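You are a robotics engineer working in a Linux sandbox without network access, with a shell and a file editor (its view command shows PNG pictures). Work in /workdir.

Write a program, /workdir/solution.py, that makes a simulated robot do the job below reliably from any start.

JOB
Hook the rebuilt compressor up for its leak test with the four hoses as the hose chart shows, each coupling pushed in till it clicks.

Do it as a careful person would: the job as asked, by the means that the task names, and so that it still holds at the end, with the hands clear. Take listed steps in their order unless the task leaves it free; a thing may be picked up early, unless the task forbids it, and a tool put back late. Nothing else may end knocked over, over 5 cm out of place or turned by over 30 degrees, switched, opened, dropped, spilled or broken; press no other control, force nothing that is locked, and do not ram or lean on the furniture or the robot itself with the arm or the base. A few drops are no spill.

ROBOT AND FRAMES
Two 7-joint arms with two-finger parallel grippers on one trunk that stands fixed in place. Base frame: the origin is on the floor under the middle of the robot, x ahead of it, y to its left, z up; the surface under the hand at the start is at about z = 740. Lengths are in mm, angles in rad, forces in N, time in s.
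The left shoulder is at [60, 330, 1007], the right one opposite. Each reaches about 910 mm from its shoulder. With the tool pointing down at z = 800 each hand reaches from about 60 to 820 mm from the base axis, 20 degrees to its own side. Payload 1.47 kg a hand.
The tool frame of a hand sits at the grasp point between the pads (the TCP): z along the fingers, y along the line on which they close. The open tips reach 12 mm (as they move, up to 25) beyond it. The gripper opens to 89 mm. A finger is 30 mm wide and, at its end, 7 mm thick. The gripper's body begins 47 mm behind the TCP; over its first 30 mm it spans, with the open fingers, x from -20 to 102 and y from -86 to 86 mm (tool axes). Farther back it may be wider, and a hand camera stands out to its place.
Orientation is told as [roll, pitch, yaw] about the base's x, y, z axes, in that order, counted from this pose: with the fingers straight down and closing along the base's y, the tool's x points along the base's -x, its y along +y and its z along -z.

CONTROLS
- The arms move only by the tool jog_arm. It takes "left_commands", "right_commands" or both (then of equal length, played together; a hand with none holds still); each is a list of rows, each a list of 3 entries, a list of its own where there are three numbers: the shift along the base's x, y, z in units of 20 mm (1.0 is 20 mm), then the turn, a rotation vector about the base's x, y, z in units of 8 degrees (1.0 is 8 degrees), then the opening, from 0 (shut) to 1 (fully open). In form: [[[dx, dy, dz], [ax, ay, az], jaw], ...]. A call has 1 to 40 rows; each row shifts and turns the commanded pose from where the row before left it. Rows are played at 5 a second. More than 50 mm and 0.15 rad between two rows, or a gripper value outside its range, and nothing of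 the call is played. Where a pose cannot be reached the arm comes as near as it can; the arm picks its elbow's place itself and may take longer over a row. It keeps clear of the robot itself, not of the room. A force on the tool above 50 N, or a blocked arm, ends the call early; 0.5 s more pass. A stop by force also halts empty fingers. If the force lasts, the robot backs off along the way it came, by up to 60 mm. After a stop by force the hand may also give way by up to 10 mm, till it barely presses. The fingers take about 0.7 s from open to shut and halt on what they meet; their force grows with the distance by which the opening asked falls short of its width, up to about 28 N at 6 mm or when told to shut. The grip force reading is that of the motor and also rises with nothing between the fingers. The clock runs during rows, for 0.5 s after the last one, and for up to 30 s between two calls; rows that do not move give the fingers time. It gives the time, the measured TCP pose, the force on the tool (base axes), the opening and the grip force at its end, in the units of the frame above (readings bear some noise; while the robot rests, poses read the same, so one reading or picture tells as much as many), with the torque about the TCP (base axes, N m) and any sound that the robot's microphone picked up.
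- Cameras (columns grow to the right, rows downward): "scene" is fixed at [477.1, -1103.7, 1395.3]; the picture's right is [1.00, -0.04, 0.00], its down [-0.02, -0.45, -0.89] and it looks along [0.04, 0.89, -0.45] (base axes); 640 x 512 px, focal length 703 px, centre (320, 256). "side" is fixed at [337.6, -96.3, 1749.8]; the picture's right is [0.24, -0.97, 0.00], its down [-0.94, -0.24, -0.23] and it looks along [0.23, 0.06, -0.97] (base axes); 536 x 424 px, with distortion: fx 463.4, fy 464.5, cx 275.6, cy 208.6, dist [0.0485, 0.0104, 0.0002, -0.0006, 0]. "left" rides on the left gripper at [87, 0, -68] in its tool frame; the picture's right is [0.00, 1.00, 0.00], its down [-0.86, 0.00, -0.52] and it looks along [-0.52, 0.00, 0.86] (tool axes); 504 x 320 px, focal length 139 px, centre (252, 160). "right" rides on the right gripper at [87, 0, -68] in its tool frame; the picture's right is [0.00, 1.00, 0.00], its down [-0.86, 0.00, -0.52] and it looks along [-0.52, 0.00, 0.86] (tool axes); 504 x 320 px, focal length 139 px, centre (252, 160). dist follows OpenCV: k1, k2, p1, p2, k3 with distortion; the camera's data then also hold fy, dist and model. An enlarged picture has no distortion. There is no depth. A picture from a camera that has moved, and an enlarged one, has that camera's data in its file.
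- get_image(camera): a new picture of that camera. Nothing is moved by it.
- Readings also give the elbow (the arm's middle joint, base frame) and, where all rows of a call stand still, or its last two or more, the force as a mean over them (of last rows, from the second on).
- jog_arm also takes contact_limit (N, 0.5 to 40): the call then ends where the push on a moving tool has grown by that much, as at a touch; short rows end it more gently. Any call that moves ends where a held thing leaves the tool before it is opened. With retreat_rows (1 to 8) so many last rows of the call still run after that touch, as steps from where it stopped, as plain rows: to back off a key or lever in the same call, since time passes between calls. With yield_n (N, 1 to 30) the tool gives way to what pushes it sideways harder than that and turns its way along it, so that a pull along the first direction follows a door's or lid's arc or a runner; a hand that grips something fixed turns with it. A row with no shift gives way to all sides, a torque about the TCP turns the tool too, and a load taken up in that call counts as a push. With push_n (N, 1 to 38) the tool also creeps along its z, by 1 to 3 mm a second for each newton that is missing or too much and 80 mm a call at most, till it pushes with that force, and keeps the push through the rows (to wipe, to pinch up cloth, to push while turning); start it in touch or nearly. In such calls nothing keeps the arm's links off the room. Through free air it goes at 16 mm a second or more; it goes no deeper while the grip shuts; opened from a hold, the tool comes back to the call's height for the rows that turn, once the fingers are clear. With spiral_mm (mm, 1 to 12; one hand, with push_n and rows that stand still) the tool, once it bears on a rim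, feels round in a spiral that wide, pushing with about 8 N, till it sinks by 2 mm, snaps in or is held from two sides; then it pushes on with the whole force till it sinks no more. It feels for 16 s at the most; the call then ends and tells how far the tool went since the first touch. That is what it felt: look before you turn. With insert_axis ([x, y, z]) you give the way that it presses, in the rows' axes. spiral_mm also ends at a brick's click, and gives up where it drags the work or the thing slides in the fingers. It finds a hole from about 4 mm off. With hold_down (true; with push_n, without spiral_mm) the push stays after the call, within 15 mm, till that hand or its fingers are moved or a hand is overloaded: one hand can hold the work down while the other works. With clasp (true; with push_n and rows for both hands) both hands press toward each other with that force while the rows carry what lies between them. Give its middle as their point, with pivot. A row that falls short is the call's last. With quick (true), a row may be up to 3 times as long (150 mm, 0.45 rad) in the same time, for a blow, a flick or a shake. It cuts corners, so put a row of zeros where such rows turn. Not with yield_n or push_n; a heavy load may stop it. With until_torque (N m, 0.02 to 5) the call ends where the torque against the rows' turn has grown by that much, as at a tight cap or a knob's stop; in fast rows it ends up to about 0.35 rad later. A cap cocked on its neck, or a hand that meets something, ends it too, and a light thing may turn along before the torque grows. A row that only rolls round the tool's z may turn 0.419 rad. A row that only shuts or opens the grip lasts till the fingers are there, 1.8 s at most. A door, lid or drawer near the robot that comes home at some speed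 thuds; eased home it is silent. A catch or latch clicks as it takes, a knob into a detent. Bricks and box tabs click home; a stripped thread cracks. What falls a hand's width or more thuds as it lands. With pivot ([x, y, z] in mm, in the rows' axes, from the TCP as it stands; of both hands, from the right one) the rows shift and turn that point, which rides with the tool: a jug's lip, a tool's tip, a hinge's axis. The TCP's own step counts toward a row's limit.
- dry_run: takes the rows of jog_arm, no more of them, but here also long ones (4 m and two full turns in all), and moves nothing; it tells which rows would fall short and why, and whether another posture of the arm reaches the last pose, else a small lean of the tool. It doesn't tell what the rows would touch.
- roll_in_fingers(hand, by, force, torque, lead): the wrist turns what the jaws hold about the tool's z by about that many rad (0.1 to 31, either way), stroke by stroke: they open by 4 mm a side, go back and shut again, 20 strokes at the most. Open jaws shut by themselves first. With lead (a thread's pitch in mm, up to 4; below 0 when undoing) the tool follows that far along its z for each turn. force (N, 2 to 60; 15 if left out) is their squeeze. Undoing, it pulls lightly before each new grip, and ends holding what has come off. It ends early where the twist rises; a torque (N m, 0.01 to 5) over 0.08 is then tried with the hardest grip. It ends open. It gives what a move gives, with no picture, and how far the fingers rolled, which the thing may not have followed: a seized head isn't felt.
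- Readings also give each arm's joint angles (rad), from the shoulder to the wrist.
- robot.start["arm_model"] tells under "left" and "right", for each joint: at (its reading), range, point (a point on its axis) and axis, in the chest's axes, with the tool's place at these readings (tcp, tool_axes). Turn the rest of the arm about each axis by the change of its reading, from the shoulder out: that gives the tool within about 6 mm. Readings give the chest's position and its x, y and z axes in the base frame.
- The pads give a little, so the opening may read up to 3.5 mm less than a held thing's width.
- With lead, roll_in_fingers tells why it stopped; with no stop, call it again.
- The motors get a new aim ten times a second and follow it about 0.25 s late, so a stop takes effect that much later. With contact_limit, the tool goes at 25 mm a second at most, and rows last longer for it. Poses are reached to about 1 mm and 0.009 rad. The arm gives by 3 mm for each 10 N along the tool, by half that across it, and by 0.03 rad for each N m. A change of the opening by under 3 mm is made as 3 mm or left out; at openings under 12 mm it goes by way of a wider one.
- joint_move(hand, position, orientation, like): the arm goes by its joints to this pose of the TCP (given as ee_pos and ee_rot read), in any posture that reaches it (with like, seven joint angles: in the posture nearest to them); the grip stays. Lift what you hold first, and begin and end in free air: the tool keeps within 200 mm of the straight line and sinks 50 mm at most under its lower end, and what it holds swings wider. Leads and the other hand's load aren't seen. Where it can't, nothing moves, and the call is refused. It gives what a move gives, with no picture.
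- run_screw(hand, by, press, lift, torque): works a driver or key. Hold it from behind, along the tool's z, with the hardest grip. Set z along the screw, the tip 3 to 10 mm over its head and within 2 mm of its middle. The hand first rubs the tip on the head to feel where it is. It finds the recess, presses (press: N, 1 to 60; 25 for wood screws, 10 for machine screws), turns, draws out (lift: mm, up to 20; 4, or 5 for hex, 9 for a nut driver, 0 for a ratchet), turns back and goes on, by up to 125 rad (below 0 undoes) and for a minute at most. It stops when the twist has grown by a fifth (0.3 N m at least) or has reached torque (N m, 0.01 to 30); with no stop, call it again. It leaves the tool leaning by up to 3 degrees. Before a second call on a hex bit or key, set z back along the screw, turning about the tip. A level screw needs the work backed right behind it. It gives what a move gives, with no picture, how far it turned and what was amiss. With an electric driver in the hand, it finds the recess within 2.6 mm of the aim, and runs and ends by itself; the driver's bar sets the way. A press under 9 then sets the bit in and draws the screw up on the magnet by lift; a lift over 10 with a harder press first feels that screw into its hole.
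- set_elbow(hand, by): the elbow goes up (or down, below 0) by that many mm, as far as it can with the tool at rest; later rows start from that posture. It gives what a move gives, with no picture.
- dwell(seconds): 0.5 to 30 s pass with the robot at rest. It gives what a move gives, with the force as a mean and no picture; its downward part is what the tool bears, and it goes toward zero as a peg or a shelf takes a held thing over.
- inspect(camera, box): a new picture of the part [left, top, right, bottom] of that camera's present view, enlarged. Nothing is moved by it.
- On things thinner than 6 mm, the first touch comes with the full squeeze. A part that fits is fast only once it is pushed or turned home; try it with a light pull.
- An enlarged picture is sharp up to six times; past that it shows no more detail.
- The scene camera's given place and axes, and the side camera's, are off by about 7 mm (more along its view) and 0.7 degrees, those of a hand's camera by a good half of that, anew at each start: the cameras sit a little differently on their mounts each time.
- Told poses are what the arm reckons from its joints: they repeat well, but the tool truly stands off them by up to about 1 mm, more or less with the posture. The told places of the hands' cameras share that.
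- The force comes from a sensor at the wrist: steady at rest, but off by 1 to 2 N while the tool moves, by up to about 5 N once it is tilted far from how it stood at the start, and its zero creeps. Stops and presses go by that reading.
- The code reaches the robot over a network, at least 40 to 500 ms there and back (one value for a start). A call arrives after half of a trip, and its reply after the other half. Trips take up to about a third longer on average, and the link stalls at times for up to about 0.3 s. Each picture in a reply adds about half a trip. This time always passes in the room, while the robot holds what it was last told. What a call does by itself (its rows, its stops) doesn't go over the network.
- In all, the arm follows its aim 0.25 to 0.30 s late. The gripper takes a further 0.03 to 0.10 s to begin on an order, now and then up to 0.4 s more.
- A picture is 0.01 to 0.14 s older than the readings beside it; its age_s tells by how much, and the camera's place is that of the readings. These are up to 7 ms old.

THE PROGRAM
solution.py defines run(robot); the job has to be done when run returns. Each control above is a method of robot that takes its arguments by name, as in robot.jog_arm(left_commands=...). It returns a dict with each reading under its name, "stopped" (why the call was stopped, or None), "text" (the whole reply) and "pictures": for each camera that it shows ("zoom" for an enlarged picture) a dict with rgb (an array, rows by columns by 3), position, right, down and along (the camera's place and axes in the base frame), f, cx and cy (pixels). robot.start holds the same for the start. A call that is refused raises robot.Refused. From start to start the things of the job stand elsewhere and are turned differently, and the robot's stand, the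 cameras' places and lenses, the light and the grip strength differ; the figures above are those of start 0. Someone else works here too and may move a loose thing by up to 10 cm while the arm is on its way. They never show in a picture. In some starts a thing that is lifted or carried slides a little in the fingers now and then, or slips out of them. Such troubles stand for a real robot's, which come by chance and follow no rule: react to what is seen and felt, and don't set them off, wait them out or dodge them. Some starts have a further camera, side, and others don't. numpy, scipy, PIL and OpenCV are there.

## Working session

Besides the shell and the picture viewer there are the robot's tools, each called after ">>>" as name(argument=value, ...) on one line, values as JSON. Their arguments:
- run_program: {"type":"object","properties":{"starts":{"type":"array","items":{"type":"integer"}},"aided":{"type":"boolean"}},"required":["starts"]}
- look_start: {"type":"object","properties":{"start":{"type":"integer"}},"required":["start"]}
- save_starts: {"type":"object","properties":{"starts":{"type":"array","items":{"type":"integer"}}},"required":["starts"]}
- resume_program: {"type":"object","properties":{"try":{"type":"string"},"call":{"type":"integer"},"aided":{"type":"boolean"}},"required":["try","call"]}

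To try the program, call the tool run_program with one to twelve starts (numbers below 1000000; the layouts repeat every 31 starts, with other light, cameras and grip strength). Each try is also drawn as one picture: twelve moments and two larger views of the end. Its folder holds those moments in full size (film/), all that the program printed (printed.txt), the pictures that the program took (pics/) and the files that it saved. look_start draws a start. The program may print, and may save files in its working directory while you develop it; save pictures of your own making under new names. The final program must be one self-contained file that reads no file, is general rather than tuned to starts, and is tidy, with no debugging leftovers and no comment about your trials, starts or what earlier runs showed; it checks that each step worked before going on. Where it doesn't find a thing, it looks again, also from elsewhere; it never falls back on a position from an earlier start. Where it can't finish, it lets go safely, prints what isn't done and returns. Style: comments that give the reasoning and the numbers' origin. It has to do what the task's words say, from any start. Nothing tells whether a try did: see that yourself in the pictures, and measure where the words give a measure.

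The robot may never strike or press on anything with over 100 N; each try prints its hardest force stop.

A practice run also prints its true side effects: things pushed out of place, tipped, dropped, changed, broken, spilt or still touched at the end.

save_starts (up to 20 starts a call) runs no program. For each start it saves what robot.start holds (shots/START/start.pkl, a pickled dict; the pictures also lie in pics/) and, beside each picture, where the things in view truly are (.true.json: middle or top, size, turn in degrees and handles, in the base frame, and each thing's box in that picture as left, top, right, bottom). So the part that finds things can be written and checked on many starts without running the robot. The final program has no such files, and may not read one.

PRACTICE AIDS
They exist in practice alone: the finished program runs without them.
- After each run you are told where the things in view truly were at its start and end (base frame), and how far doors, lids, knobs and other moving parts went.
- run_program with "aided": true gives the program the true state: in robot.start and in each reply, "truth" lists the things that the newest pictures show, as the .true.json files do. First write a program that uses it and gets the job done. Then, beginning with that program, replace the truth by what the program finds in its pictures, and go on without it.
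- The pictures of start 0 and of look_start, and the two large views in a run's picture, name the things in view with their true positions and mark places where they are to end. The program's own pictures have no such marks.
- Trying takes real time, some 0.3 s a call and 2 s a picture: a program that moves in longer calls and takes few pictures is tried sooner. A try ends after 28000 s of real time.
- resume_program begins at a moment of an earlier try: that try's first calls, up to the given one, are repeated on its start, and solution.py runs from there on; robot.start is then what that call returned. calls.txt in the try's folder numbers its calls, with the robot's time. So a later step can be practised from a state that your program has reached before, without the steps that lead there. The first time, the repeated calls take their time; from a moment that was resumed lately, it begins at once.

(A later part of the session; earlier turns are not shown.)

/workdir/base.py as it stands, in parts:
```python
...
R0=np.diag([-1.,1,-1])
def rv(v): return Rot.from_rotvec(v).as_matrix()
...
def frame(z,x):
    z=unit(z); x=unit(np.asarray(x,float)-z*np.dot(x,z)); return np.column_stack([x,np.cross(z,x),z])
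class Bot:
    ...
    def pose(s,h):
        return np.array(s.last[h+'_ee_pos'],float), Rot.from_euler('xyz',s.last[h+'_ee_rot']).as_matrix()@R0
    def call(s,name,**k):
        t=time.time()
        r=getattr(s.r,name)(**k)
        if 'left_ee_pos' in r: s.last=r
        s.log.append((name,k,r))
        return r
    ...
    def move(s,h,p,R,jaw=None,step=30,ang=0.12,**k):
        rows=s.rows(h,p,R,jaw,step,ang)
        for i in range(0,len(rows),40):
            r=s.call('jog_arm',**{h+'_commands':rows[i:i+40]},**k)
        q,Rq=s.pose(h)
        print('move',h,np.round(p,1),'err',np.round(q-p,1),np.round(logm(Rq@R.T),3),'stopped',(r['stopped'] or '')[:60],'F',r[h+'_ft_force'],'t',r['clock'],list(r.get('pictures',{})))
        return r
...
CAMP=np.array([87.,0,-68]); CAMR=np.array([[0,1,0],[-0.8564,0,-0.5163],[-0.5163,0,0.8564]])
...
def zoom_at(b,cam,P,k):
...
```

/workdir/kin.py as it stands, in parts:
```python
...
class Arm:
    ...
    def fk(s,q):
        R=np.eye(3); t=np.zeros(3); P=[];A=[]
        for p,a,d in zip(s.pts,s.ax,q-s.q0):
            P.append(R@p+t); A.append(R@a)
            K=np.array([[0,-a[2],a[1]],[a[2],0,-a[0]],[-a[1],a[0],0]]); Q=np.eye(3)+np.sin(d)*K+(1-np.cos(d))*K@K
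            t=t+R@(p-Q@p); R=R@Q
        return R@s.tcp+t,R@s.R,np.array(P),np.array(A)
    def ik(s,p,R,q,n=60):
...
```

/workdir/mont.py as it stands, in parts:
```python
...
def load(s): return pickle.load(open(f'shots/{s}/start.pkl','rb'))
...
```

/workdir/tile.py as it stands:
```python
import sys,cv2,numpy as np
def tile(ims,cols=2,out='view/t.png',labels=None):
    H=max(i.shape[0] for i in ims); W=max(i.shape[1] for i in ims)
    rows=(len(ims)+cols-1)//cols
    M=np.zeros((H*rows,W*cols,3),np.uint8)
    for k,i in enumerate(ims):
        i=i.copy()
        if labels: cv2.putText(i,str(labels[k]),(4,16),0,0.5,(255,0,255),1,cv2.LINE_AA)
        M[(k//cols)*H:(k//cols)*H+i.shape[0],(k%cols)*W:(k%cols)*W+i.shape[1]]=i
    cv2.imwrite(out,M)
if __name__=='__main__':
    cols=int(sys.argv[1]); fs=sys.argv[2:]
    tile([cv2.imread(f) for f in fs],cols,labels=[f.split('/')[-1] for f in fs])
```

>>> run_program(starts=[29,6,8])

```text
start 29: the program ran to its end; ended at 72 s after 46 calls; force stops 0; side effects: none; picture: runs/010_start29/film.png
truly, at the start (base frame, mm): green hose middle [655.0, -282.0, 845.0]; green coupling middle [766.0, -446.0, 842.0], turned -65.0 degrees; green coupling middle [535.0, -135.0, 761.0], turned 126.0 degrees; yellow hose middle [431.0, 49.0, 745.0]; yellow coupling middle [379.0, -213.0, 748.0], turned 4.0 degrees; yellow coupling middle [485.0, 311.0, 748.0], turned -169.0 degrees; blue hose middle [555.0, -50.0, 749.0]; blue coupling middle [580.0, 191.0, 748.0], turned -177.0 degrees; blue coupling middle [458.0, -273.0, 748.0], turned 147.0 degrees; red hose middle [531.0, -163.0, 745.0]; red coupling middle [517.0, 93.0, 748.0], turned -169.0 degrees; red coupling middle [562.0, -418.0, 748.0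], turned 25.0 degrees
truly, at the end (base frame, mm): green hose middle [655.0, -282.0, 845.0]; green coupling middle [766.0, -446.0, 842.0], turned -65.0 degrees; green coupling middle [535.0, -135.0, 761.0], turned 126.0 degrees; yellow hose middle [431.0, 49.0, 745.0]; yellow coupling middle [379.0, -213.0, 748.0], turned 4.0 degrees; yellow coupling middle [485.0, 311.0, 748.0], turned -169.0 degrees; blue hose middle [555.0, -50.0, 749.0]; blue coupling middle [580.0, 191.0, 748.0], turned -177.0 degrees; blue coupling middle [458.0, -273.0, 748.0], turned 147.0 degrees; red hose middle [531.0, -163.0, 745.0]; red coupling middle [517.0, 93.0, 748.0], turned -169.0 degrees; red coupling middle [562.0, -418.0, 748.0], turned 25.0 degrees; sight glass middle [525.0, 375.0, 758.0], turned -90.0 degrees; high-side handwheel middle [490.0, 485.0, 748.0], turned 90.0 degrees; high-side valve middle [585.0, 375.0, 766.0], turned -90.0 degrees; high-side gauge middle [660.0, 375.0, 792.0], turned -90.0 degrees

start 6: the program ran to its end; ended at 63 s after 46 calls; force stops 0; side effects: none; picture: runs/010_start6/film.png
truly, at the start (base frame, mm): green hose middle [565.0, 115.0, 745.0]; green coupling middle [542.0, -96.0, 748.0], turned 13.0 degrees; green coupling middle [600.0, 324.0, 748.0], turned -166.0 degrees; yellow hose middle [484.0, 44.0, 747.0]; yellow coupling middle [484.0, -223.0, 748.0], turned -88.0 degrees; yellow coupling middle [503.0, 311.0, 748.0], turned -164.0 degrees; blue hose middle [620.0, 43.0, 764.0]; blue coupling middle [694.0, 258.0, 841.0], turned -91.0 degrees; blue coupling middle [578.0, -197.0, 748.0], turned -7.0 degrees; red hose middle [476.0, -97.0, 745.0]; red coupling middle [544.0, 151.0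, 748.0], turned -173.0 degrees; red coupling middle [428.0, -350.0, 748.0], turned 21.0 degrees
truly, at the end (base frame, mm): green hose middle [565.0, 115.0, 745.0]; green coupling middle [542.0, -96.0, 748.0], turned 13.0 degrees; green coupling middle [600.0, 324.0, 748.0], turned -166.0 degrees; yellow hose middle [484.0, 44.0, 747.0]; yellow coupling middle [484.0, -223.0, 748.0], turned -88.0 degrees; yellow coupling middle [503.0, 311.0, 748.0], turned -164.0 degrees; blue hose middle [620.0, 43.0, 764.0]; blue coupling middle [694.0, 258.0, 841.0], turned -91.0 degrees; blue coupling middle [578.0, -197.0, 748.0], turned -7.0 degrees; red hose middle [476.0, -97.0, 745.0]; red coupling middle [544.0, 151.0, 748.0], turned -173.0 degrees; red coupling middle [428.0, -350.0, 748.0], turned 21.0 degrees; sight glass middle [525.0, 425.0, 758.0], turned -90.0 degrees; high-side valve middle [585.0, 425.0, 766.0], turned -90.0 degrees; high-side gauge middle [660.0, 425.0, 792.0], turned -90.0 degrees; high-side handwheel middle [490.0, 535.0, 748.0], turned 90.0 degrees

start 8: the program ran to its end; ended at 54 s after 46 calls; force stops 0; side effects: none; picture: runs/010_start8/film.png
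truly, at the start (base frame, mm): green hose middle [619.0, 207.0, 745.0]; green coupling middle [599.0, -5.0, 748.0], turned 8.0 degrees; green coupling middle [639.0, 418.0, 748.0], turned -171.0 degrees; yellow hose middle [492.0, 196.0, 745.0]; yellow coupling middle [445.0, -67.0, 748.0], turned 5.0 degrees; yellow coupling middle [541.0, 460.0, 748.0], turned -170.0 degrees; blue hose middle [664.0, -32.0, 745.0]; blue coupling middle [663.0, 216.0, 748.0], turned -162.0 degrees; blue coupling middle [666.0, -279.0, 748.0], turned 14.0 degrees; red hose middle [529.0, 92.0, 745.0]; red coupling middle [544.0, 349.0, 748.0], turned -165.0 degrees; red coupling middle [513.0, -165.0, 748.0], turned 11.0 degrees; sight glass middle [575.0, 525.0, 758.0], turned -90.0 degrees; high-side valve middle [635.0, 525.0, 766.0], turned -90.0 degrees; high-side gauge middle [710.0, 525.0, 792.0], turned -90.0 degrees; high-side handwheel middle [540.0, 635.0, 748.0], turned 90.0 degrees
truly, at the end (base frame, mm): green hose middle [619.0, 207.0, 745.0]; green coupling middle [599.0, -5.0, 748.0], turned 8.0 degrees; green coupling middle [639.0, 418.0, 748.0], turned -171.0 degrees; yellow hose middle [492.0, 196.0, 745.0]; yellow coupling middle [445.0, -67.0, 748.0], turned 5.0 degrees; yellow coupling middle [541.0, 460.0, 748.0], turned -170.0 degrees; blue hose middle [664.0, -32.0, 745.0]; blue coupling middle [663.0, 216.0, 748.0], turned -162.0 degrees; blue coupling middle [666.0, -279.0, 748.0], turned 14.0 degrees; red hose middle [529.0, 92.0, 745.0]; red coupling middle [544.0, 349.0, 748.0], turned -165.0 degrees; red coupling middle [513.0, -165.0, 748.0], turned 11.0 degrees; suction cap middle [555.0, -580.0, 748.0], turned 90.0 degrees; sight glass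 middle [575.0, 525.0, 758.0], turned -90.0 degrees; high-side valve middle [635.0, 525.0, 766.0], turned -90.0 degrees; discharge cap middle [635.0, -580.0, 748.0], turned 90.0 degrees
0. ] th: 88.7
right_grasp_force: 0.0
right_joint angles: [-0.18, -0.518, 0.117, 2.244, 0.068, 1.239, -0.093]
right_elbow: [-37.1, -305.9, 1286.9]
left joints allow a turn about the tool's z of: [6.283, 0.0]
chest position: [0.0, 0.0, 1006.9]
chest axes: [[1.0, 0.0, 0.0], [0.0, 1.0, 0.0], [0.0, 0.0, 1.0]]
short left [619.88926433  20.         961.60328171] [ 429.6  339.6 1080. ] th: 88.7
right_grasp_force: 0.0
right_joint angles: [-0.18, -0.518, 0.117, 2.244, 0.068, 1.239, -0.093]
right_elbow: [-37.1, -305.9, 1286.9]
left joints allow a turn about the tool's z of: [6.283, 0.0]
chest position: [0.0, 0.0, 1006.9]
chest axes: [[1.0, 0.0, 0.0], [0.0, 1.0, 0.0], [0.0, 0.0, 1.0]]
short left [614.73490415  29.41528036 957.92568134] [ 429.6  339.6 1079.9] th: 88.7
right_grasp_force: 0.1
right_joint angles: [-0.18, -0.518, 0.117, 2.244, 0.068, 1.239, -0.093]
right_elbow: [-37.1, -305.9, 1286.9]
left joints allow a turn about the tool's z of: [6.283, 0.0]
chest position: [0.0, 0.0, 1006.9]
chest axes: [[1.0, 0.0, 0.0], [0.0, 1.0, 0.0], [0.0, 0.0, 1.0]]
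short left [554.14334574  50.         914.98937225] [ 429.6  339.6 1080. ] th: 88.7
right_grasp_force: 0.1
right_joint angles: [-0.18, -0.518, 0.117, 2.244, 0.068, 1.239, -0.093]
right_elbow: [-37.1, -305.9, 1286.9]
left joints allow a turn about the tool's z of: [6.283, 0.0]
chest position: [0.0, 0.0, 1006.9]
chest axes: [[1.0, 0.0, 0.0], [0.0, 1.0, 0.0], [0.0, 0.0, 1.0]]
short left [ 430.   50. 1060.] [ 429.6  339.6 1079.9] th: 88.7
right_grasp_force: 0.1
right_joint angles: [-0.18, -0.518, 0.117, 2.244, 0.068, 1.239, -0.093]
right_elbow: [-37.1, -305.9, 1286.9]
left joints allow a turn about the tool's z of: [6.283, 0.0]
chest position: [0.0, 0.0, 1006.9]
chest axes: [[1.0, 0.0, 0.0], [0.0, 1.0, 0.0], [0.0, 0.0, 1.0]]
short left [ 430.  400. 1080.] [ 429.6  339.6 1080. ] th: 88.7
right_grasp_force: 0.0
right_joint angles: [-0.18, -0.518, 0.117, 2.244, 0.068, 1.239, -0.093]
right_elbow: [-37.1, -305.9, 1286.9]
left joints allow a turn about the tool's z of: [6.283, 0.0]
chest position: [0.0, 0.0, 1006.9]
chest axes: [[1.0, 0.0, 0.0], [0.0, 1.0, 0.0], [0.0, 0.0, 1.0]]
short right [ 430.  -10. 1060.] [ 439.3  -10.  1048.8] of reach, approached as far as the arm can: row 5 (row 5: the arm would meet the other arm; short by 14.0 mm and 0.035 rad)
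right joints allow a turn about the tool's z of: [1.745, 0.0]
chest position: [-0.1, -0.1, 1006.9]
chest axes: [[1.0, 0.0, 0.0001], [0.0, 1.0, 0.0001], [-0.0001, -0.0001, 1.0]]
```

```bash
ls /workdir/runs
```

```text
002_start1
004_start0
005_start0
006_start0
007_start0
008_start0
009_start0
010_start29
010_start6
010_start8
```

```bash
cd /workdir; cat runs/010_start29/printed.txt runs/010_start6/printed.txt | cut -c1-200 | head; python3 - <<'EOF'
import pickle,numpy as np
from tile import tile
V=pickle.load(open('runs/010_start29/views.pkl','rb'))
for v in V: print(v['hand'],v['tag'],v['q'],v['pose'][0])
tile([v['pic']['rgb'][...,::-1] for v in V],4,labels=[v['hand']+' '+v['tag'] for v in V])
from kin import *
st=pickle.load(open('shots/0/start.pkl','rb'))
t=np.radians(10); R=frame([np.sin(t),0,-np.cos(t)],[np.cos(t),0,np.sin(t)])
for h,s in (('left',1),('right',-1)):
    A=Arm(st,h); q=A.ik(np.array([430,400*s,1080]),R,[0,-0.4,0,2.1,0,1.2,0]); print(h,q.round(2),A.fk(q)[2].round())
EOF
```

```text
left survey [0.016, -0.419, -0.106, 2.231, -0.03, 1.155, -0.073] [ 456.1  370.3 1058.4]
left survey [0.173, -0.265, 0.284, 2.087, 0.0, 1.152, 0.457] [ 456.   135.1 1057.6]
left top [0.031, 0.021, 0.129, 2.073, -0.12, 0.62, 0.243] [ 620.3  249.3 1002.1]
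left top [0.353, 0.34, 0.236, 1.756, -0.464, 0.73, 0.859] [619.7  21.2 961.8]
left yaw [0.038, 0.517, 0.546, 1.489, -0.166, 1.072, -0.644] [614.3  28.9 957.3]
left ins [1.049, 0.188, -0.361, 2.313, -2.103, 0.737, 2.59] [553.6  49.9 915.4]
right survey [0.513, -0.471, -0.419, 2.236, -0.22, 1.175, 0.183] [ 456.  -330.3 1057.6]
right survey [0.654, -0.183, -0.068, 2.016, -0.117, 1.166, 0.632] [ 455.8  -94.7 1058.4]
right top [0.445, -0.024, -0.319, 2.009, -0.087, 0.726, 0.173] [ 619.5 -269.6 1041.8]
right top [0.792, 0.414, -0.208, 1.653, -0.243, 0.737, 0.766] [620.6  18.7 961.8]
right yaw [0.398, 0.531, 0.157, 1.393, 0.035, 1.084, -0.702] [614.4  10.4 957.9]
right ins [2.007, 1.18, -1.377, 2.391, -0.017, -0.305, 1.323] [554.3  -9.5 914.4]
left [-0.05 -0.49 -0.12  2.22 -0.03  1.23 -0.16] [[  60.  330. 1007.]
 [  60.  330. 1007.]
 [ -78.  323. 1265.]
 [ -33.  331. 1290.]
 [ 313.  388. 1310.]
 [ 313.  388. 1310.]
 [ 404.  400. 1228.]]
right [-0.06 -0.49 -0.12  2.22 -0.03  1.23 -0.16] [[  60. -330. 1007.]
 [  60. -330. 1007.]
 [ -78. -322. 1265.]
 [ -33. -331. 1290.]
 [ 313. -388. 1310.]
 [ 313. -388. 1310.]
 [ 404. -400. 1228.]]
```

View /workdir/view/t.png

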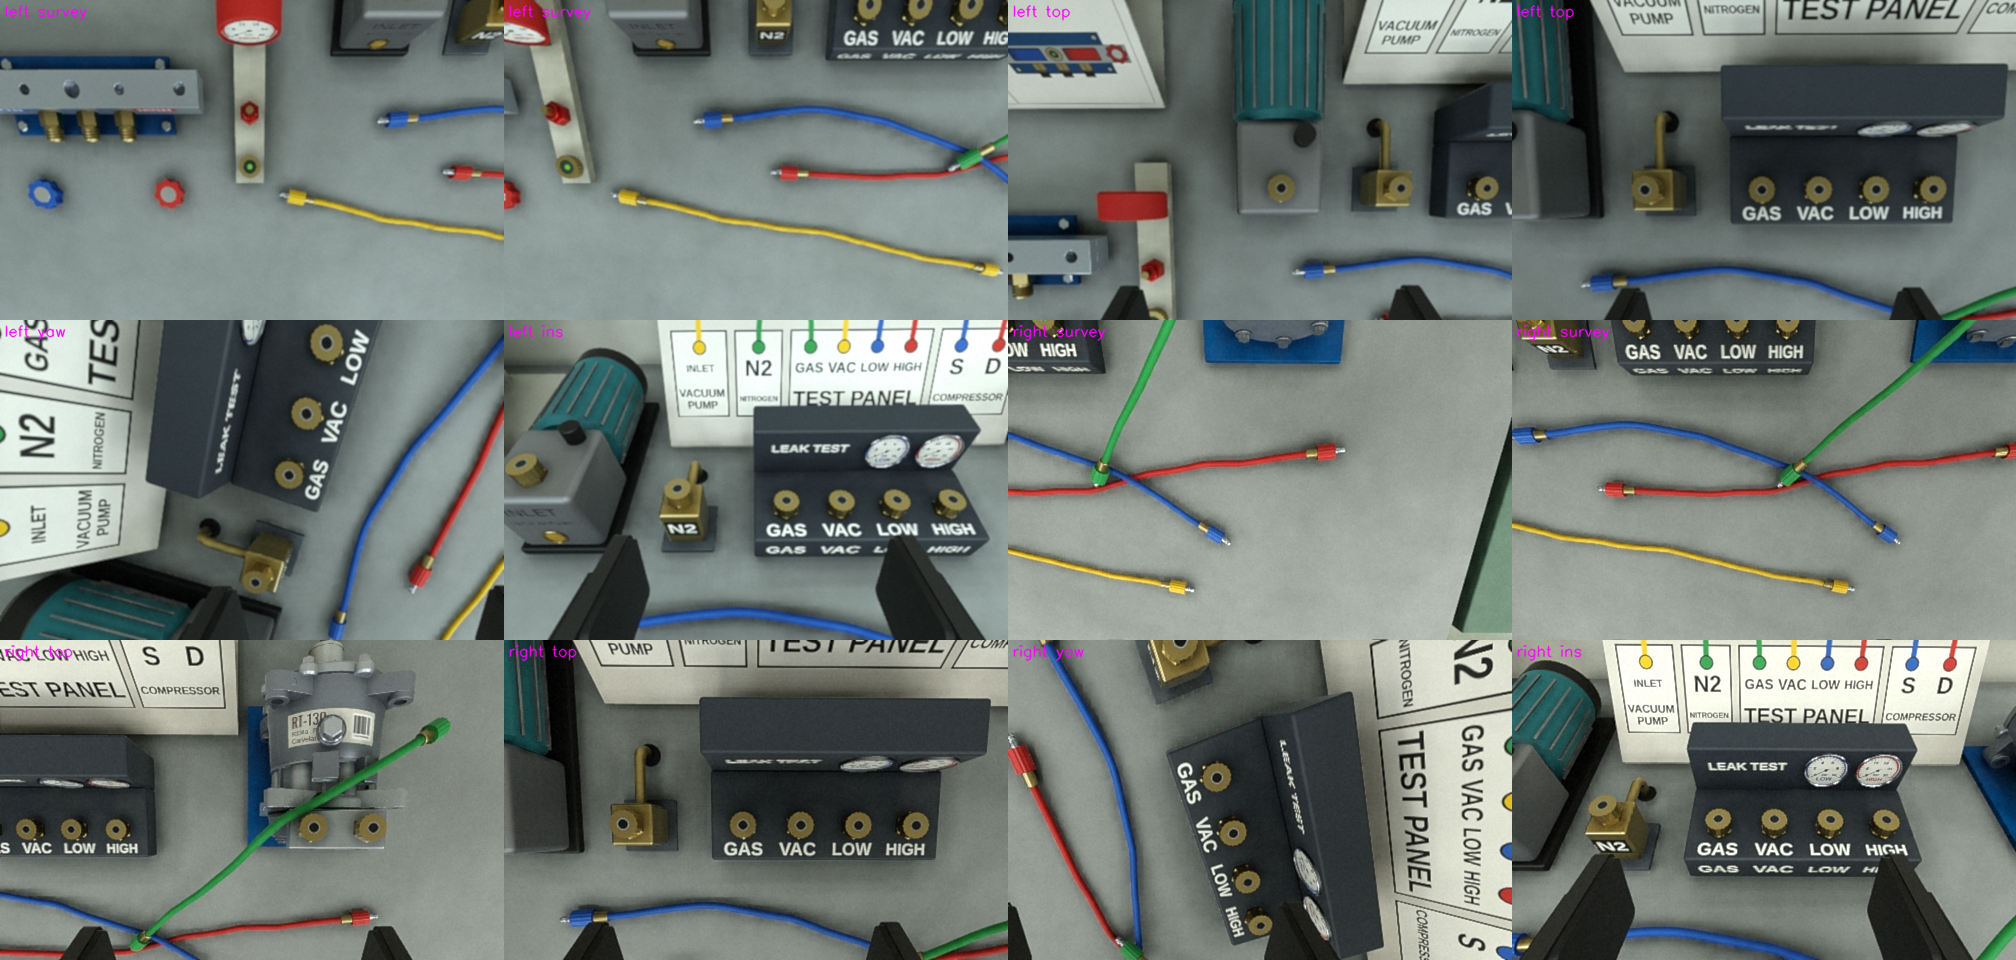

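```bash
cd /workdir; cat base.py > solution.py; cat >> solution.py <<'EOF'
def Rlook(beta,yaw=0):
    t=np.radians(beta); return rv([0,0,np.radians(yaw)])@frame([np.sin(t),0,-np.cos(t)],[np.cos(t),0,np.sin(t)])
def run(robot):
    import io,contextlib
    b=Bot(robot); out=[]; T={}
    def note(r):
        for t in r.get('truth',[]):
            if t['name'].split()[-1] in('coupling','hose'): T[t['name'],tuple(t['centre'])]=t
    note(robot.start)
    def mv(h,p,R):
        with contextlib.redirect_stdout(io.StringIO()): r=b.move(h,p,R,step=45,ang=0.14)
        q,Rq=b.pose(h)
        if np.linalg.norm(q-p)>3 or r['stopped'] or 'leant' in r['text']: print('short',h,p,q)
    def look(h,cam,R,tag,tgt=None,k=2):
        mv(h,np.array(cam)-R@CAMP,R); r=b.call('dwell',seconds=0.5)
        pic=b.call('inspect',camera=h,box=[126,25,378,185])['pictures']['zoom'] if tgt is None else zoom_at(b,h,tgt,k)
        out.append(dict(tag=tag,hand=h,pic=pic,q=r[h+'_joint angles'],pose=b.pose(h)))
        if tag=='survey':
            for t in T.values():
                if 'coupling' in t['name'] and (t['centre'][1]>50)==(h=='left'):
                    out.append(dict(tag='zoom',hand=h,pic=zoom_at(b,h,t['centre'],5),thing=t))
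    for h,s in (('left',1),('right',-1)):
        b.call('joint_move',hand=h,position=[430,400*s,1080],orientation=list(Rot.from_matrix(Rlook(10)@R0.T).as_euler('xyz')),like=[-0.05,-0.49,-0.12,2.22,-0.03,1.23,-0.16])
    for h,s in (('left',1),('right',-1)):
        look(h,[560,20+340*s,1120],Rlook(15),'survey')
        look(h,[560,20+115*s,1120],Rlook(15),'survey')
        if s>0: look(h,[670,250,1100],Rlook(25),'top',[700,250,830],2.2)
        else: look(h,[670,-270,1140],Rlook(25),'top',[700,-270,890],2.2)
        look(h,[670,20,1060],Rlook(25),'top',[700,20,792],2.2)
        look(h,[640,20-60*s,1040],Rlook(10,-70*s),'yaw',[700,20+20*s,792],2.2)
        look(h,[520,20+30*s,1020],Rlook(65),'ins',[700,20+30*s,792],2.2)
        mv(h,np.array([430,20+30*s,1060.]),Rlook(40))
        mv(h,np.array([430,400*s,1080.]),Rlook(10))
    pickle.dump(dict(views=out,truth=list(T.values())),open('views.pkl','wb'))
EOF
```

```text
(no output)
```

>>> run_program(starts=[0,1,2,3,4,6,7,8,10,14,27,29], aided=true)

```text
start 0: the program ran to its end; ended at 70 s after 58 calls; force stops 0; side effects: none; picture: runs/011_start0/film.png
truly, at the start (base frame, mm): green hose middle [541.0, 84.0, 745.0]; green coupling middle [549.0, -128.0, 748.0], turned 16.0 degrees; green coupling middle [534.0, 297.0, 748.0], turned -164.0 degrees; yellow hose middle [446.0, -28.0, 745.0]; yellow coupling middle [431.0, -295.0, 748.0], turned 13.0 degrees; yellow coupling middle [461.0, 240.0, 748.0], turned -162.0 degrees; blue hose middle [584.0, 45.0, 745.0]; blue coupling middle [605.0, 292.0, 748.0], turned -167.0 degrees; blue coupling middle [564.0, -202.0, 748.0], turned 9.0 degrees; red hose middle [496.0, -68.0, 745.0]; red coupling middle [508.0, 189.0, 748.0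], turned -165.0 degrees; red coupling middle [484.0, -325.0, 748.0], turned 12.0 degrees; sight glass middle [525.0, 425.0, 758.0], turned -90.0 degrees; high-side valve middle [585.0, 425.0, 766.0], turned -90.0 degrees; high-side gauge middle [660.0, 425.0, 792.0], turned -90.0 degrees; high-side handwheel middle [490.0, 535.0, 748.0], turned 90.0 degrees
truly, at the end (base frame, mm): green hose middle [541.0, 84.0, 745.0]; green coupling middle [549.0, -128.0, 748.0], turned 16.0 degrees; green coupling middle [534.0, 297.0, 748.0], turned -164.0 degrees; yellow hose middle [446.0, -28.0, 745.0]; yellow coupling middle [431.0, -295.0, 748.0], turned 13.0 degrees; yellow coupling middle [461.0, 240.0, 748.0], turned -162.0 degrees; blue hose middle [584.0, 45.0, 745.0]; blue coupling middle [605.0, 292.0, 748.0], turned -167.0 degrees; blue coupling middle [564.0, -202.0, 748.0], turned 9.0 degrees; red hose middle [496.0, -68.0, 745.0]; red coupling middle [508.0, 189.0, 748.0], turned -165.0 degrees; red coupling middle [484.0, -325.0, 748.0], turned 12.0 degrees; sight glass middle [525.0, 425.0, 758.0], turned -90.0 degrees; high-side valve middle [585.0, 425.0, 766.0], turned -90.0 degrees; high-side gauge middle [660.0, 425.0, 792.0], turned -90.0 degrees; high-side handwheel middle [490.0, 535.0, 748.0], turned 90.0 degrees

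start 1: the program ran to its end; ended at 78 s after 58 calls; force stops 0; side effects: none; picture: runs/011_start1/film.png
truly, at the start (base frame, mm): green hose middle [561.0, 25.0, 745.0]; green coupling middle [575.0, -187.0, 748.0], turned 28.0 degrees; green coupling middle [546.0, 237.0, 748.0], turned -155.0 degrees; yellow hose middle [453.0, 77.0, 745.0]; yellow coupling middle [400.0, -183.0, 748.0], turned -4.0 degrees; yellow coupling middle [462.0, 343.0, 748.0], turned -153.0 degrees; blue hose middle [589.0, -82.0, 745.0]; blue coupling middle [585.0, 165.0, 748.0], turned -162.0 degrees; blue coupling middle [593.0, -330.0, 748.0], turned 13.0 degrees; red hose middle [485.0, -94.0, 745.0]; red coupling middle [506.0, 163.0, 748.0], turned -172.0 degrees; red coupling middle [464.0, -350.0, 748.0], turned 5.0 degrees; sight glass middle [525.0, 425.0, 758.0], turned -90.0 degrees; high-side valve middle [585.0, 425.0, 766.0], turned -90.0 degrees; high-side gauge middle [660.0, 425.0, 792.0], turned -90.0 degrees; high-side handwheel middle [490.0, 535.0, 748.0], turned 90.0 degrees
truly, at the end (base frame, mm): green hose middle [561.0, 25.0, 745.0]; green coupling middle [575.0, -187.0, 748.0], turned 28.0 degrees; green coupling middle [546.0, 237.0, 748.0], turned -155.0 degrees; yellow hose middle [453.0, 77.0, 745.0]; yellow coupling middle [400.0, -183.0, 748.0], turned -4.0 degrees; yellow coupling middle [462.0, 343.0, 748.0], turned -153.0 degrees; blue hose middle [589.0, -82.0, 745.0]; blue coupling middle [585.0, 165.0, 748.0], turned -162.0 degrees; blue coupling middle [593.0, -330.0, 748.0], turned 13.0 degrees; red hose middle [485.0, -94.0, 745.0]; red coupling middle [506.0, 163.0, 748.0], turned -172.0 degrees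; red coupling middle [464.0, -350.0, 748.0], turned 5.0 degrees; sight glass middle [525.0, 425.0, 758.0], turned -90.0 degrees; high-side valve middle [585.0, 425.0, 766.0], turned -90.0 degrees; high-side gauge middle [660.0, 425.0, 792.0], turned -90.0 degrees; high-side handwheel middle [490.0, 535.0, 748.0], turned 90.0 degrees

start 2: the program ran to its end; ended at 63 s after 58 calls; force stops 0; side effects: none; picture: runs/011_start2/film.png
truly, at the start (base frame, mm): green hose middle [537.0, 221.0, 748.0]; green coupling middle [592.0, 16.0, 749.0], turned -158.0 degrees; green coupling middle [499.0, 430.0, 748.0], turned -173.0 degrees; yellow hose middle [555.0, 196.0, 745.0]; yellow coupling middle [534.0, -71.0, 748.0], turned 25.0 degrees; yellow coupling middle [556.0, 462.0, 748.0], turned -135.0 degrees; blue hose middle [607.0, 134.0, 745.0]; blue coupling middle [602.0, 382.0, 748.0], turned -156.0 degrees; blue coupling middle [613.0, -113.0, 748.0], turned 23.0 degrees; red hose middle [506.0, 21.0, 745.0]; red coupling middle [490.0, 278.0, 748.0], turned -145.0 degrees; red coupling middle [513.0, -236.0, 748.0], turned 20.0 degrees
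truly, at the end (base frame, mm): green hose middle [537.0, 221.0, 748.0]; green coupling middle [592.0, 16.0, 749.0], turned -158.0 degrees; green coupling middle [499.0, 430.0, 748.0], turned -173.0 degrees; yellow hose middle [555.0, 196.0, 745.0]; yellow coupling middle [534.0, -71.0, 748.0], turned 25.0 degrees; yellow coupling middle [556.0, 462.0, 748.0], turned -135.0 degrees; blue hose middle [607.0, 134.0, 745.0]; blue coupling middle [602.0, 382.0, 748.0], turned -156.0 degrees; blue coupling middle [613.0, -113.0, 748.0], turned 23.0 degrees; red hose middle [506.0, 21.0, 745.0]; red coupling middle [490.0, 278.0, 748.0], turned -145.0 degrees; red coupling middle [513.0, -236.0, 748.0], turned 20.0 degrees; sight glass middle [525.0, 525.0, 758.0], turned -90.0 degrees; high-side valve middle [585.0, 525.0, 766.0], turned -90.0 degrees; high-side gauge middle [660.0, 525.0, 792.0], turned -90.0 degrees; suction cap middle [505.0, -580.0, 748.0], turned 90.0 degrees

start 3: the program ran to its end; ended at 87 s after 58 calls; force stops 0; side effects: none; picture: runs/011_start3/film.png
truly, at the start (base frame, mm): green hose middle [510.0, 240.0, 749.0]; green coupling middle [368.0, 86.0, 748.0], turned 132.0 degrees; green coupling middle [612.0, 424.0, 748.0], turned 157.0 degrees; yellow hose middle [520.0, 156.0, 745.0]; yellow coupling middle [561.0, -107.0, 748.0], turned 15.0 degrees; yellow coupling middle [458.0, 416.0, 748.0], turned -138.0 degrees; blue hose middle [586.0, 23.0, 745.0]; blue coupling middle [605.0, 270.0, 748.0], turned -161.0 degrees; blue coupling middle [567.0, -223.0, 748.0], turned 14.0 degrees; red hose middle [490.0, 183.0, 748.0]; red coupling middle [553.0, 430.0, 748.0], turned -22.0 degrees; red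 coupling middle [481.0, -72.0, 748.0], turned 3.0 degrees
truly, at the end (base frame, mm): green hose middle [510.0, 240.0, 749.0]; green coupling middle [368.0, 86.0, 748.0], turned 132.0 degrees; green coupling middle [612.0, 424.0, 748.0], turned 157.0 degrees; yellow hose middle [520.0, 156.0, 745.0]; yellow coupling middle [561.0, -107.0, 748.0], turned 15.0 degrees; yellow coupling middle [458.0, 416.0, 748.0], turned -138.0 degrees; blue hose middle [586.0, 23.0, 745.0]; blue coupling middle [605.0, 270.0, 748.0], turned -161.0 degrees; blue coupling middle [567.0, -223.0, 748.0], turned 14.0 degrees; red hose middle [490.0, 183.0, 748.0]; red coupling middle [553.0, 430.0, 748.0], turned -22.0 degrees; red coupling middle [481.0, -72.0, 748.0], turned 3.0 degrees; sight glass middle [525.0, 525.0, 758.0], turned -90.0 degrees; high-side valve middle [585.0, 525.0, 766.0], turned -90.0 degrees; high-side gauge middle [660.0, 525.0, 792.0], turned -90.0 degrees; suction cap middle [505.0, -580.0, 748.0], turned 90.0 degrees

start 4: the program ran to its end; ended at 71 s after 58 calls; force stops 0; side effects: none; picture: runs/011_start4/film.png
truly, at the start (base frame, mm): green hose middle [605.0, 137.0, 749.0]; green coupling middle [632.0, -74.0, 749.0], turned -79.0 degrees; green coupling middle [605.0, 348.0, 748.0], turned -172.0 degrees; yellow hose middle [470.0, 57.0, 745.0]; yellow coupling middle [466.0, -211.0, 748.0], turned 15.0 degrees; yellow coupling middle [474.0, 324.0, 748.0], turned -159.0 degrees; blue hose middle [609.0, -27.0, 745.0]; blue coupling middle [609.0, 221.0, 748.0], turned -165.0 degrees; blue coupling middle [607.0, -274.0, 748.0], turned -3.0 degrees; red hose middle [551.0, -90.0, 745.0]; red coupling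 middle [510.0, 164.0, 748.0], turned -155.0 degrees; red coupling middle [609.0, -341.0, 748.0], turned 37.0 degrees; sight glass middle [525.0, 475.0, 758.0], turned -90.0 degrees; high-side valve middle [585.0, 475.0, 766.0], turned -90.0 degrees; high-side gauge middle [660.0, 475.0, 792.0], turned -90.0 degrees
truly, at the end (base frame, mm): green hose middle [605.0, 137.0, 749.0]; green coupling middle [632.0, -74.0, 749.0], turned -79.0 degrees; green coupling middle [605.0, 348.0, 748.0], turned -172.0 degrees; yellow hose middle [470.0, 57.0, 745.0]; yellow coupling middle [466.0, -211.0, 748.0], turned 15.0 degrees; yellow coupling middle [474.0, 324.0, 748.0], turned -159.0 degrees; blue hose middle [609.0, -27.0, 745.0]; blue coupling middle [609.0, 221.0, 748.0], turned -165.0 degrees; blue coupling middle [607.0, -274.0, 748.0], turned -3.0 degrees; red hose middle [551.0, -90.0, 745.0]; red coupling middle [510.0, 164.0, 748.0], turned -155.0 degrees; red coupling middle [609.0, -341.0, 748.0], turned 37.0 degrees; sight glass middle [525.0, 475.0, 758.0], turned -90.0 degrees; high-side valve middle [585.0, 475.0, 766.0], turned -90.0 degrees; high-side gauge middle [660.0, 475.0, 792.0], turned -90.0 degrees; high-side handwheel middle [490.0, 585.0, 748.0], turned 90.0 degrees

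start 6: the program ran to its end; ended at 56 s after 58 calls; force stops 0; side effects: none; picture: runs/011_start6/film.png
truly, at the start (base frame, mm): green hose middle [565.0, 115.0, 745.0]; green coupling middle [542.0, -96.0, 748.0], turned 13.0 degrees; green coupling middle [600.0, 324.0, 748.0], turned -166.0 degrees; yellow hose middle [484.0, 44.0, 747.0]; yellow coupling middle [484.0, -223.0, 748.0], turned -88.0 degrees; yellow coupling middle [503.0, 311.0, 748.0], turned -164.0 degrees; blue hose middle [620.0, 43.0, 764.0]; blue coupling middle [694.0, 258.0, 841.0], turned -91.0 degrees; blue coupling middle [578.0, -197.0, 748.0], turned -7.0 degrees; red hose middle [476.0, -97.0, 745.0]; red coupling middle [544.0, 151.0, 748.0], turned -173.0 degrees; red coupling middle [428.0, -350.0, 748.0], turned 21.0 degrees
truly, at the end (base frame, mm): green hose middle [565.0, 115.0, 745.0]; green coupling middle [542.0, -96.0, 748.0], turned 13.0 degrees; green coupling middle [600.0, 324.0, 748.0], turned -166.0 degrees; yellow hose middle [484.0, 44.0, 747.0]; yellow coupling middle [484.0, -223.0, 748.0], turned -88.0 degrees; yellow coupling middle [503.0, 311.0, 748.0], turned -164.0 degrees; blue hose middle [620.0, 43.0, 764.0]; blue coupling middle [694.0, 258.0, 841.0], turned -91.0 degrees; blue coupling middle [578.0, -197.0, 748.0], turned -7.0 degrees; red hose middle [476.0, -97.0, 745.0]; red coupling middle [544.0, 151.0, 748.0], turned -173.0 degrees; red coupling middle [428.0, -350.0, 748.0], turned 21.0 degrees; sight glass middle [525.0, 425.0, 758.0], turned -90.0 degrees; high-side valve middle [585.0, 425.0, 766.0], turned -90.0 degrees; high-side gauge middle [660.0, 425.0, 792.0], turned -90.0 degrees; high-side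 handwheel middle [490.0, 535.0, 748.0], turned 90.0 degrees

start 7: the program ran to its end; ended at 54 s after 58 calls; force stops 0; side effects: none; picture: runs/011_start7/film.png
truly, at the start (base frame, mm): green hose middle [630.0, 147.0, 745.0]; green coupling middle [611.0, -65.0, 748.0], turned 15.0 degrees; green coupling middle [651.0, 358.0, 748.0], turned -158.0 degrees; yellow hose middle [500.0, 144.0, 745.0]; yellow coupling middle [464.0, -121.0, 748.0], turned 8.0 degrees; yellow coupling middle [537.0, 409.0, 748.0], turned -166.0 degrees; blue hose middle [631.0, 190.0, 747.0]; blue coupling middle [559.0, 427.0, 748.0], turned -160.0 degrees; blue coupling middle [688.0, -51.0, 748.0], turned -165.0 degrees; red hose middle [515.0, 42.0, 745.0]; red coupling middle [560.0, 296.0, 748.0], turned -157.0 degrees; red coupling middle [463.0, -210.0, 748.0], turned 8.0 degrees; sight glass middle [575.0, 525.0, 758.0], turned -90.0 degrees
truly, at the end (base frame, mm): green hose middle [630.0, 147.0, 745.0]; green coupling middle [611.0, -65.0, 748.0], turned 15.0 degrees; green coupling middle [651.0, 358.0, 748.0], turned -158.0 degrees; yellow hose middle [500.0, 144.0, 745.0]; yellow coupling middle [464.0, -121.0, 748.0], turned 8.0 degrees; yellow coupling middle [537.0, 409.0, 748.0], turned -166.0 degrees; blue hose middle [631.0, 190.0, 747.0]; blue coupling middle [559.0, 427.0, 748.0], turned -160.0 degrees; blue coupling middle [688.0, -51.0, 748.0], turned -165.0 degrees; red hose middle [515.0, 42.0, 745.0]; red coupling middle [560.0, 296.0, 748.0], turned -157.0 degrees; red coupling middle [463.0, -210.0, 748.0], turned 8.0 degrees; sight glass middle [575.0, 525.0, 758.0], turned -90.0 degrees; suction cap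 middle [555.0, -580.0, 748.0], turned 90.0 degrees; high-side valve middle [635.0, 525.0, 766.0], turned -90.0 degrees; high-side gauge middle [710.0, 525.0, 792.0], turned -90.0 degrees

start 8: the program ran to its end; ended at 65 s after 58 calls; force stops 0; side effects: none; picture: runs/011_start8/film.png
truly, at the start (base frame, mm): green hose middle [619.0, 207.0, 745.0]; green coupling middle [599.0, -5.0, 748.0], turned 8.0 degrees; green coupling middle [639.0, 418.0, 748.0], turned -171.0 degrees; yellow hose middle [492.0, 196.0, 745.0]; yellow coupling middle [445.0, -67.0, 748.0], turned 5.0 degrees; yellow coupling middle [541.0, 460.0, 748.0], turned -170.0 degrees; blue hose middle [664.0, -32.0, 745.0]; blue coupling middle [663.0, 216.0, 748.0], turned -162.0 degrees; blue coupling middle [666.0, -279.0, 748.0], turned 14.0 degrees; red hose middle [529.0, 92.0, 745.0]; red coupling middle [544.0, 349.0, 748.0], turned -165.0 degrees; red coupling middle [513.0, -165.0, 748.0], turned 11.0 degrees; sight glass middle [575.0, 525.0, 758.0], turned -90.0 degrees; high-side valve middle [635.0, 525.0, 766.0], turned -90.0 degrees; high-side gauge middle [710.0, 525.0, 792.0], turned -90.0 degrees; high-side handwheel middle [540.0, 635.0, 748.0], turned 90.0 degrees
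truly, at the end (base frame, mm): green hose middle [619.0, 207.0, 745.0]; green coupling middle [599.0, -5.0, 748.0], turned 8.0 degrees; green coupling middle [639.0, 418.0, 748.0], turned -171.0 degrees; yellow hose middle [492.0, 196.0, 745.0]; yellow coupling middle [445.0, -67.0, 748.0], turned 5.0 degrees; yellow coupling middle [541.0, 460.0, 748.0], turned -170.0 degrees; blue hose middle [664.0, -32.0, 745.0]; blue coupling middle [663.0, 216.0, 748.0], turned -162.0 degrees; blue coupling middle [666.0, -279.0, 748.0], turned 14.0 degrees; red hose middle [529.0, 92.0, 745.0]; red coupling middle [544.0, 349.0, 748.0], turned -165.0 degrees; red coupling middle [513.0, -165.0, 748.0], turned 11.0 degrees; sight glass middle [575.0, 525.0, 758.0], turned -90.0 degrees; high-side valve middle [635.0, 525.0, 766.0], turned -90.0 degrees; suction cap middle [555.0, -580.0, 748.0], turned 90.0 degrees; high-side gauge middle [710.0, 525.0, 792.0], turned -90.0 degrees

start 10: the program ran to its end; ended at 69 s after 58 calls; force stops 0; side effects: none; picture: runs/011_start10/film.png
truly, at the start (base frame, mm): green hose middle [575.0, 129.0, 745.0]; green coupling middle [574.0, -83.0, 748.0], turned 32.0 degrees; green coupling middle [579.0, 342.0, 748.0], turned -95.0 degrees; yellow hose middle [524.0, 154.0, 745.0]; yellow coupling middle [535.0, -111.0, 748.0], turned 7.0 degrees; yellow coupling middle [475.0, 416.0, 748.0], turned -141.0 degrees; blue hose middle [597.0, -59.0, 745.0]; blue coupling middle [586.0, 188.0, 748.0], turned -151.0 degrees; blue coupling middle [607.0, -307.0, 748.0], turned 25.0 degrees; red hose middle [478.0, 61.0, 747.0]; red coupling middle [579.0, 293.0, 758.0], turned -57.0 degrees; red coupling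 middle [449.0, -190.0, 748.0], turned 22.0 degrees
truly, at the end (base frame, mm): green hose middle [575.0, 129.0, 745.0]; green coupling middle [574.0, -83.0, 748.0], turned 32.0 degrees; green coupling middle [579.0, 342.0, 748.0], turned -95.0 degrees; yellow hose middle [524.0, 154.0, 745.0]; yellow coupling middle [535.0, -111.0, 748.0], turned 7.0 degrees; yellow coupling middle [475.0, 416.0, 748.0], turned -141.0 degrees; blue hose middle [597.0, -59.0, 745.0]; blue coupling middle [586.0, 188.0, 748.0], turned -151.0 degrees; blue coupling middle [607.0, -307.0, 748.0], turned 25.0 degrees; red hose middle [478.0, 61.0, 747.0]; red coupling middle [579.0, 293.0, 758.0], turned -57.0 degrees; red coupling middle [449.0, -190.0, 748.0], turned 22.0 degrees; sight glass middle [525.0, 425.0, 758.0], turned -90.0 degrees; high-side valve middle [585.0, 425.0, 766.0], turned -90.0 degrees; high-side gauge middle [660.0, 425.0, 792.0], turned -90.0 degrees; high-side handwheel middle [490.0, 535.0, 748.0], turned 90.0 degrees

start 14: the program ran to its end; ended at 57 s after 58 calls; force stops 0; side effects: none; picture: runs/011_start14/film.png
truly, at the start (base frame, mm): green hose middle [529.0, 58.0, 745.0]; green coupling middle [536.0, -154.0, 748.0], turned 16.0 degrees; green coupling middle [522.0, 271.0, 748.0], turned -163.0 degrees; yellow hose middle [435.0, 60.0, 745.0]; yellow coupling middle [452.0, -207.0, 748.0], turned 19.0 degrees; yellow coupling middle [420.0, 327.0, 748.0], turned -155.0 degrees; blue hose middle [571.0, -70.0, 745.0]; blue coupling middle [610.0, 175.0, 749.0], turned 81.0 degrees; blue coupling middle [532.0, -314.0, 749.0], turned -100.0 degrees; red hose middle [560.0, -8.0, 748.0]; red coupling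 middle [549.0, 250.0, 748.0], turned -179.0 degrees; red coupling middle [575.0, -265.0, 748.0], turned -173.0 degrees; sight glass middle [525.0, 375.0, 758.0], turned -90.0 degrees; high-side valve middle [585.0, 375.0, 766.0], turned -90.0 degrees; high-side gauge middle [660.0, 375.0, 792.0], turned -90.0 degrees; high-side handwheel middle [490.0, 485.0, 748.0], turned 90.0 degrees
truly, at the end (base frame, mm): green hose middle [529.0, 58.0, 745.0]; green coupling middle [536.0, -154.0, 748.0], turned 16.0 degrees; green coupling middle [522.0, 271.0, 748.0], turned -163.0 degrees; yellow hose middle [435.0, 60.0, 745.0]; yellow coupling middle [452.0, -207.0, 748.0], turned 19.0 degrees; yellow coupling middle [420.0, 327.0, 748.0], turned -155.0 degrees; blue hose middle [571.0, -70.0, 745.0]; blue coupling middle [610.0, 175.0, 749.0], turned 81.0 degrees; blue coupling middle [532.0, -314.0, 749.0], turned -100.0 degrees; red hose middle [560.0, -8.0, 748.0]; red coupling middle [549.0, 250.0, 748.0], turned -179.0 degrees; red coupling middle [575.0, -265.0, 748.0], turned -173.0 degrees; sight glass middle [525.0, 375.0, 758.0], turned -90.0 degrees; high-side handwheel middle [490.0, 485.0, 748.0], turned 90.0 degrees; high-side valve middle [585.0, 375.0, 766.0], turned -90.0 degrees; high-side gauge middle [660.0, 375.0, 792.0], turned -90.0 degrees

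start 27: the program ran to its end; ended at 85 s after 58 calls; force stops 0; side effects: none; picture: runs/011_start27/film.png
truly, at the start (base frame, mm): green hose middle [619.0, 98.0, 764.0]; green coupling middle [666.0, -107.0, 772.0], turned 3.0 degrees; green coupling middle [576.0, 306.0, 748.0], turned 13.0 degrees; yellow hose middle [499.0, 95.0, 745.0]; yellow coupling middle [547.0, -168.0, 748.0], turned 33.0 degrees; yellow coupling middle [451.0, 358.0, 748.0], turned -137.0 degrees; blue hose middle [619.0, -1.0, 745.0]; blue coupling middle [609.0, 246.0, 748.0], turned -154.0 degrees; blue coupling middle [626.0, -249.0, 748.0], turned 26.0 degrees; red hose middle [457.0, 24.0, 745.0]; red coupling middle [448.0, 281.0, 748.0], turned -152.0 degrees; red coupling middle [465.0, -234.0, 748.0], turned 21.0 degrees; sight glass middle [525.0, 475.0, 758.0], turned -90.0 degrees
truly, at the end (base frame, mm): green hose middle [619.0, 98.0, 764.0]; green coupling middle [666.0, -107.0, 772.0], turned 3.0 degrees; green coupling middle [576.0, 306.0, 748.0], turned 13.0 degrees; yellow hose middle [499.0, 95.0, 745.0]; yellow coupling middle [547.0, -168.0, 748.0], turned 33.0 degrees; yellow coupling middle [451.0, 358.0, 748.0], turned -137.0 degrees; blue hose middle [619.0, -1.0, 745.0]; blue coupling middle [609.0, 246.0, 748.0], turned -154.0 degrees; blue coupling middle [626.0, -249.0, 748.0], turned 26.0 degrees; red hose middle [457.0, 24.0, 745.0]; red coupling middle [448.0, 281.0, 748.0], turned -152.0 degrees; red coupling middle [465.0, -234.0, 748.0], turned 21.0 degrees; sight glass middle [525.0, 475.0, 758.0], turned -90.0 degrees; high-side valve middle [585.0, 475.0, 766.0], turned -90.0 degrees; high-side gauge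 middle [660.0, 475.0, 792.0], turned -90.0 degrees; high-side handwheel middle [490.0, 585.0, 748.0], turned 90.0 degrees

start 29: the program ran to its end; ended at 61 s after 58 calls; force stops 0; side effects: none; picture: runs/011_start29/film.png
truly, at the start (base frame, mm): green hose middle [655.0, -282.0, 845.0]; green coupling middle [766.0, -446.0, 842.0], turned -65.0 degrees; green coupling middle [535.0, -135.0, 761.0], turned 126.0 degrees; yellow hose middle [431.0, 49.0, 745.0]; yellow coupling middle [379.0, -213.0, 748.0], turned 4.0 degrees; yellow coupling middle [485.0, 311.0, 748.0], turned -169.0 degrees; blue hose middle [555.0, -50.0, 749.0]; blue coupling middle [580.0, 191.0, 748.0], turned -177.0 degrees; blue coupling middle [458.0, -273.0, 748.0], turned 147.0 degrees; red hose middle [531.0, -163.0, 745.0]; red coupling middle [517.0, 93.0, 748.0], turned -169.0 degrees; red coupling middle [562.0, -418.0, 748.0], turned 25.0 degrees
truly, at the end (base frame, mm): green hose middle [655.0, -282.0, 845.0]; green coupling middle [766.0, -446.0, 842.0], turned -65.0 degrees; green coupling middle [535.0, -135.0, 761.0], turned 126.0 degrees; yellow hose middle [431.0, 49.0, 745.0]; yellow coupling middle [379.0, -213.0, 748.0], turned 4.0 degrees; yellow coupling middle [485.0, 311.0, 748.0], turned -169.0 degrees; blue hose middle [555.0, -50.0, 749.0]; blue coupling middle [580.0, 191.0, 748.0], turned -177.0 degrees; blue coupling middle [458.0, -273.0, 748.0], turned 147.0 degrees; red hose middle [531.0, -163.0, 745.0]; red coupling middle [517.0, 93.0, 748.0], turned -169.0 degrees; red coupling middle [562.0, -418.0, 748.0], turned 25.0 degrees; sight glass middle [525.0, 375.0, 758.0], turned -90.0 degrees; high-side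 handwheel middle [490.0, 485.0, 748.0], turned 90.0 degrees; high-side valve middle [585.0, 375.0, 766.0], turned -90.0 degrees; high-side gauge middle [660.0, 375.0, 792.0], turned -90.0 degrees
```

```bash
cd /workdir; ls runs; cat runs/011*/printed.txt | head -20; du -sh runs
```

```text
002_start1
004_start0
005_start0
006_start0
007_start0
008_start0
009_start0
010_start29
010_start6
010_start8
011_start0
011_start1
011_start10
011_start14
011_start2
011_start27
011_start29
011_start3
011_start4
011_start6
011_start7
011_start8
424M	runs
```

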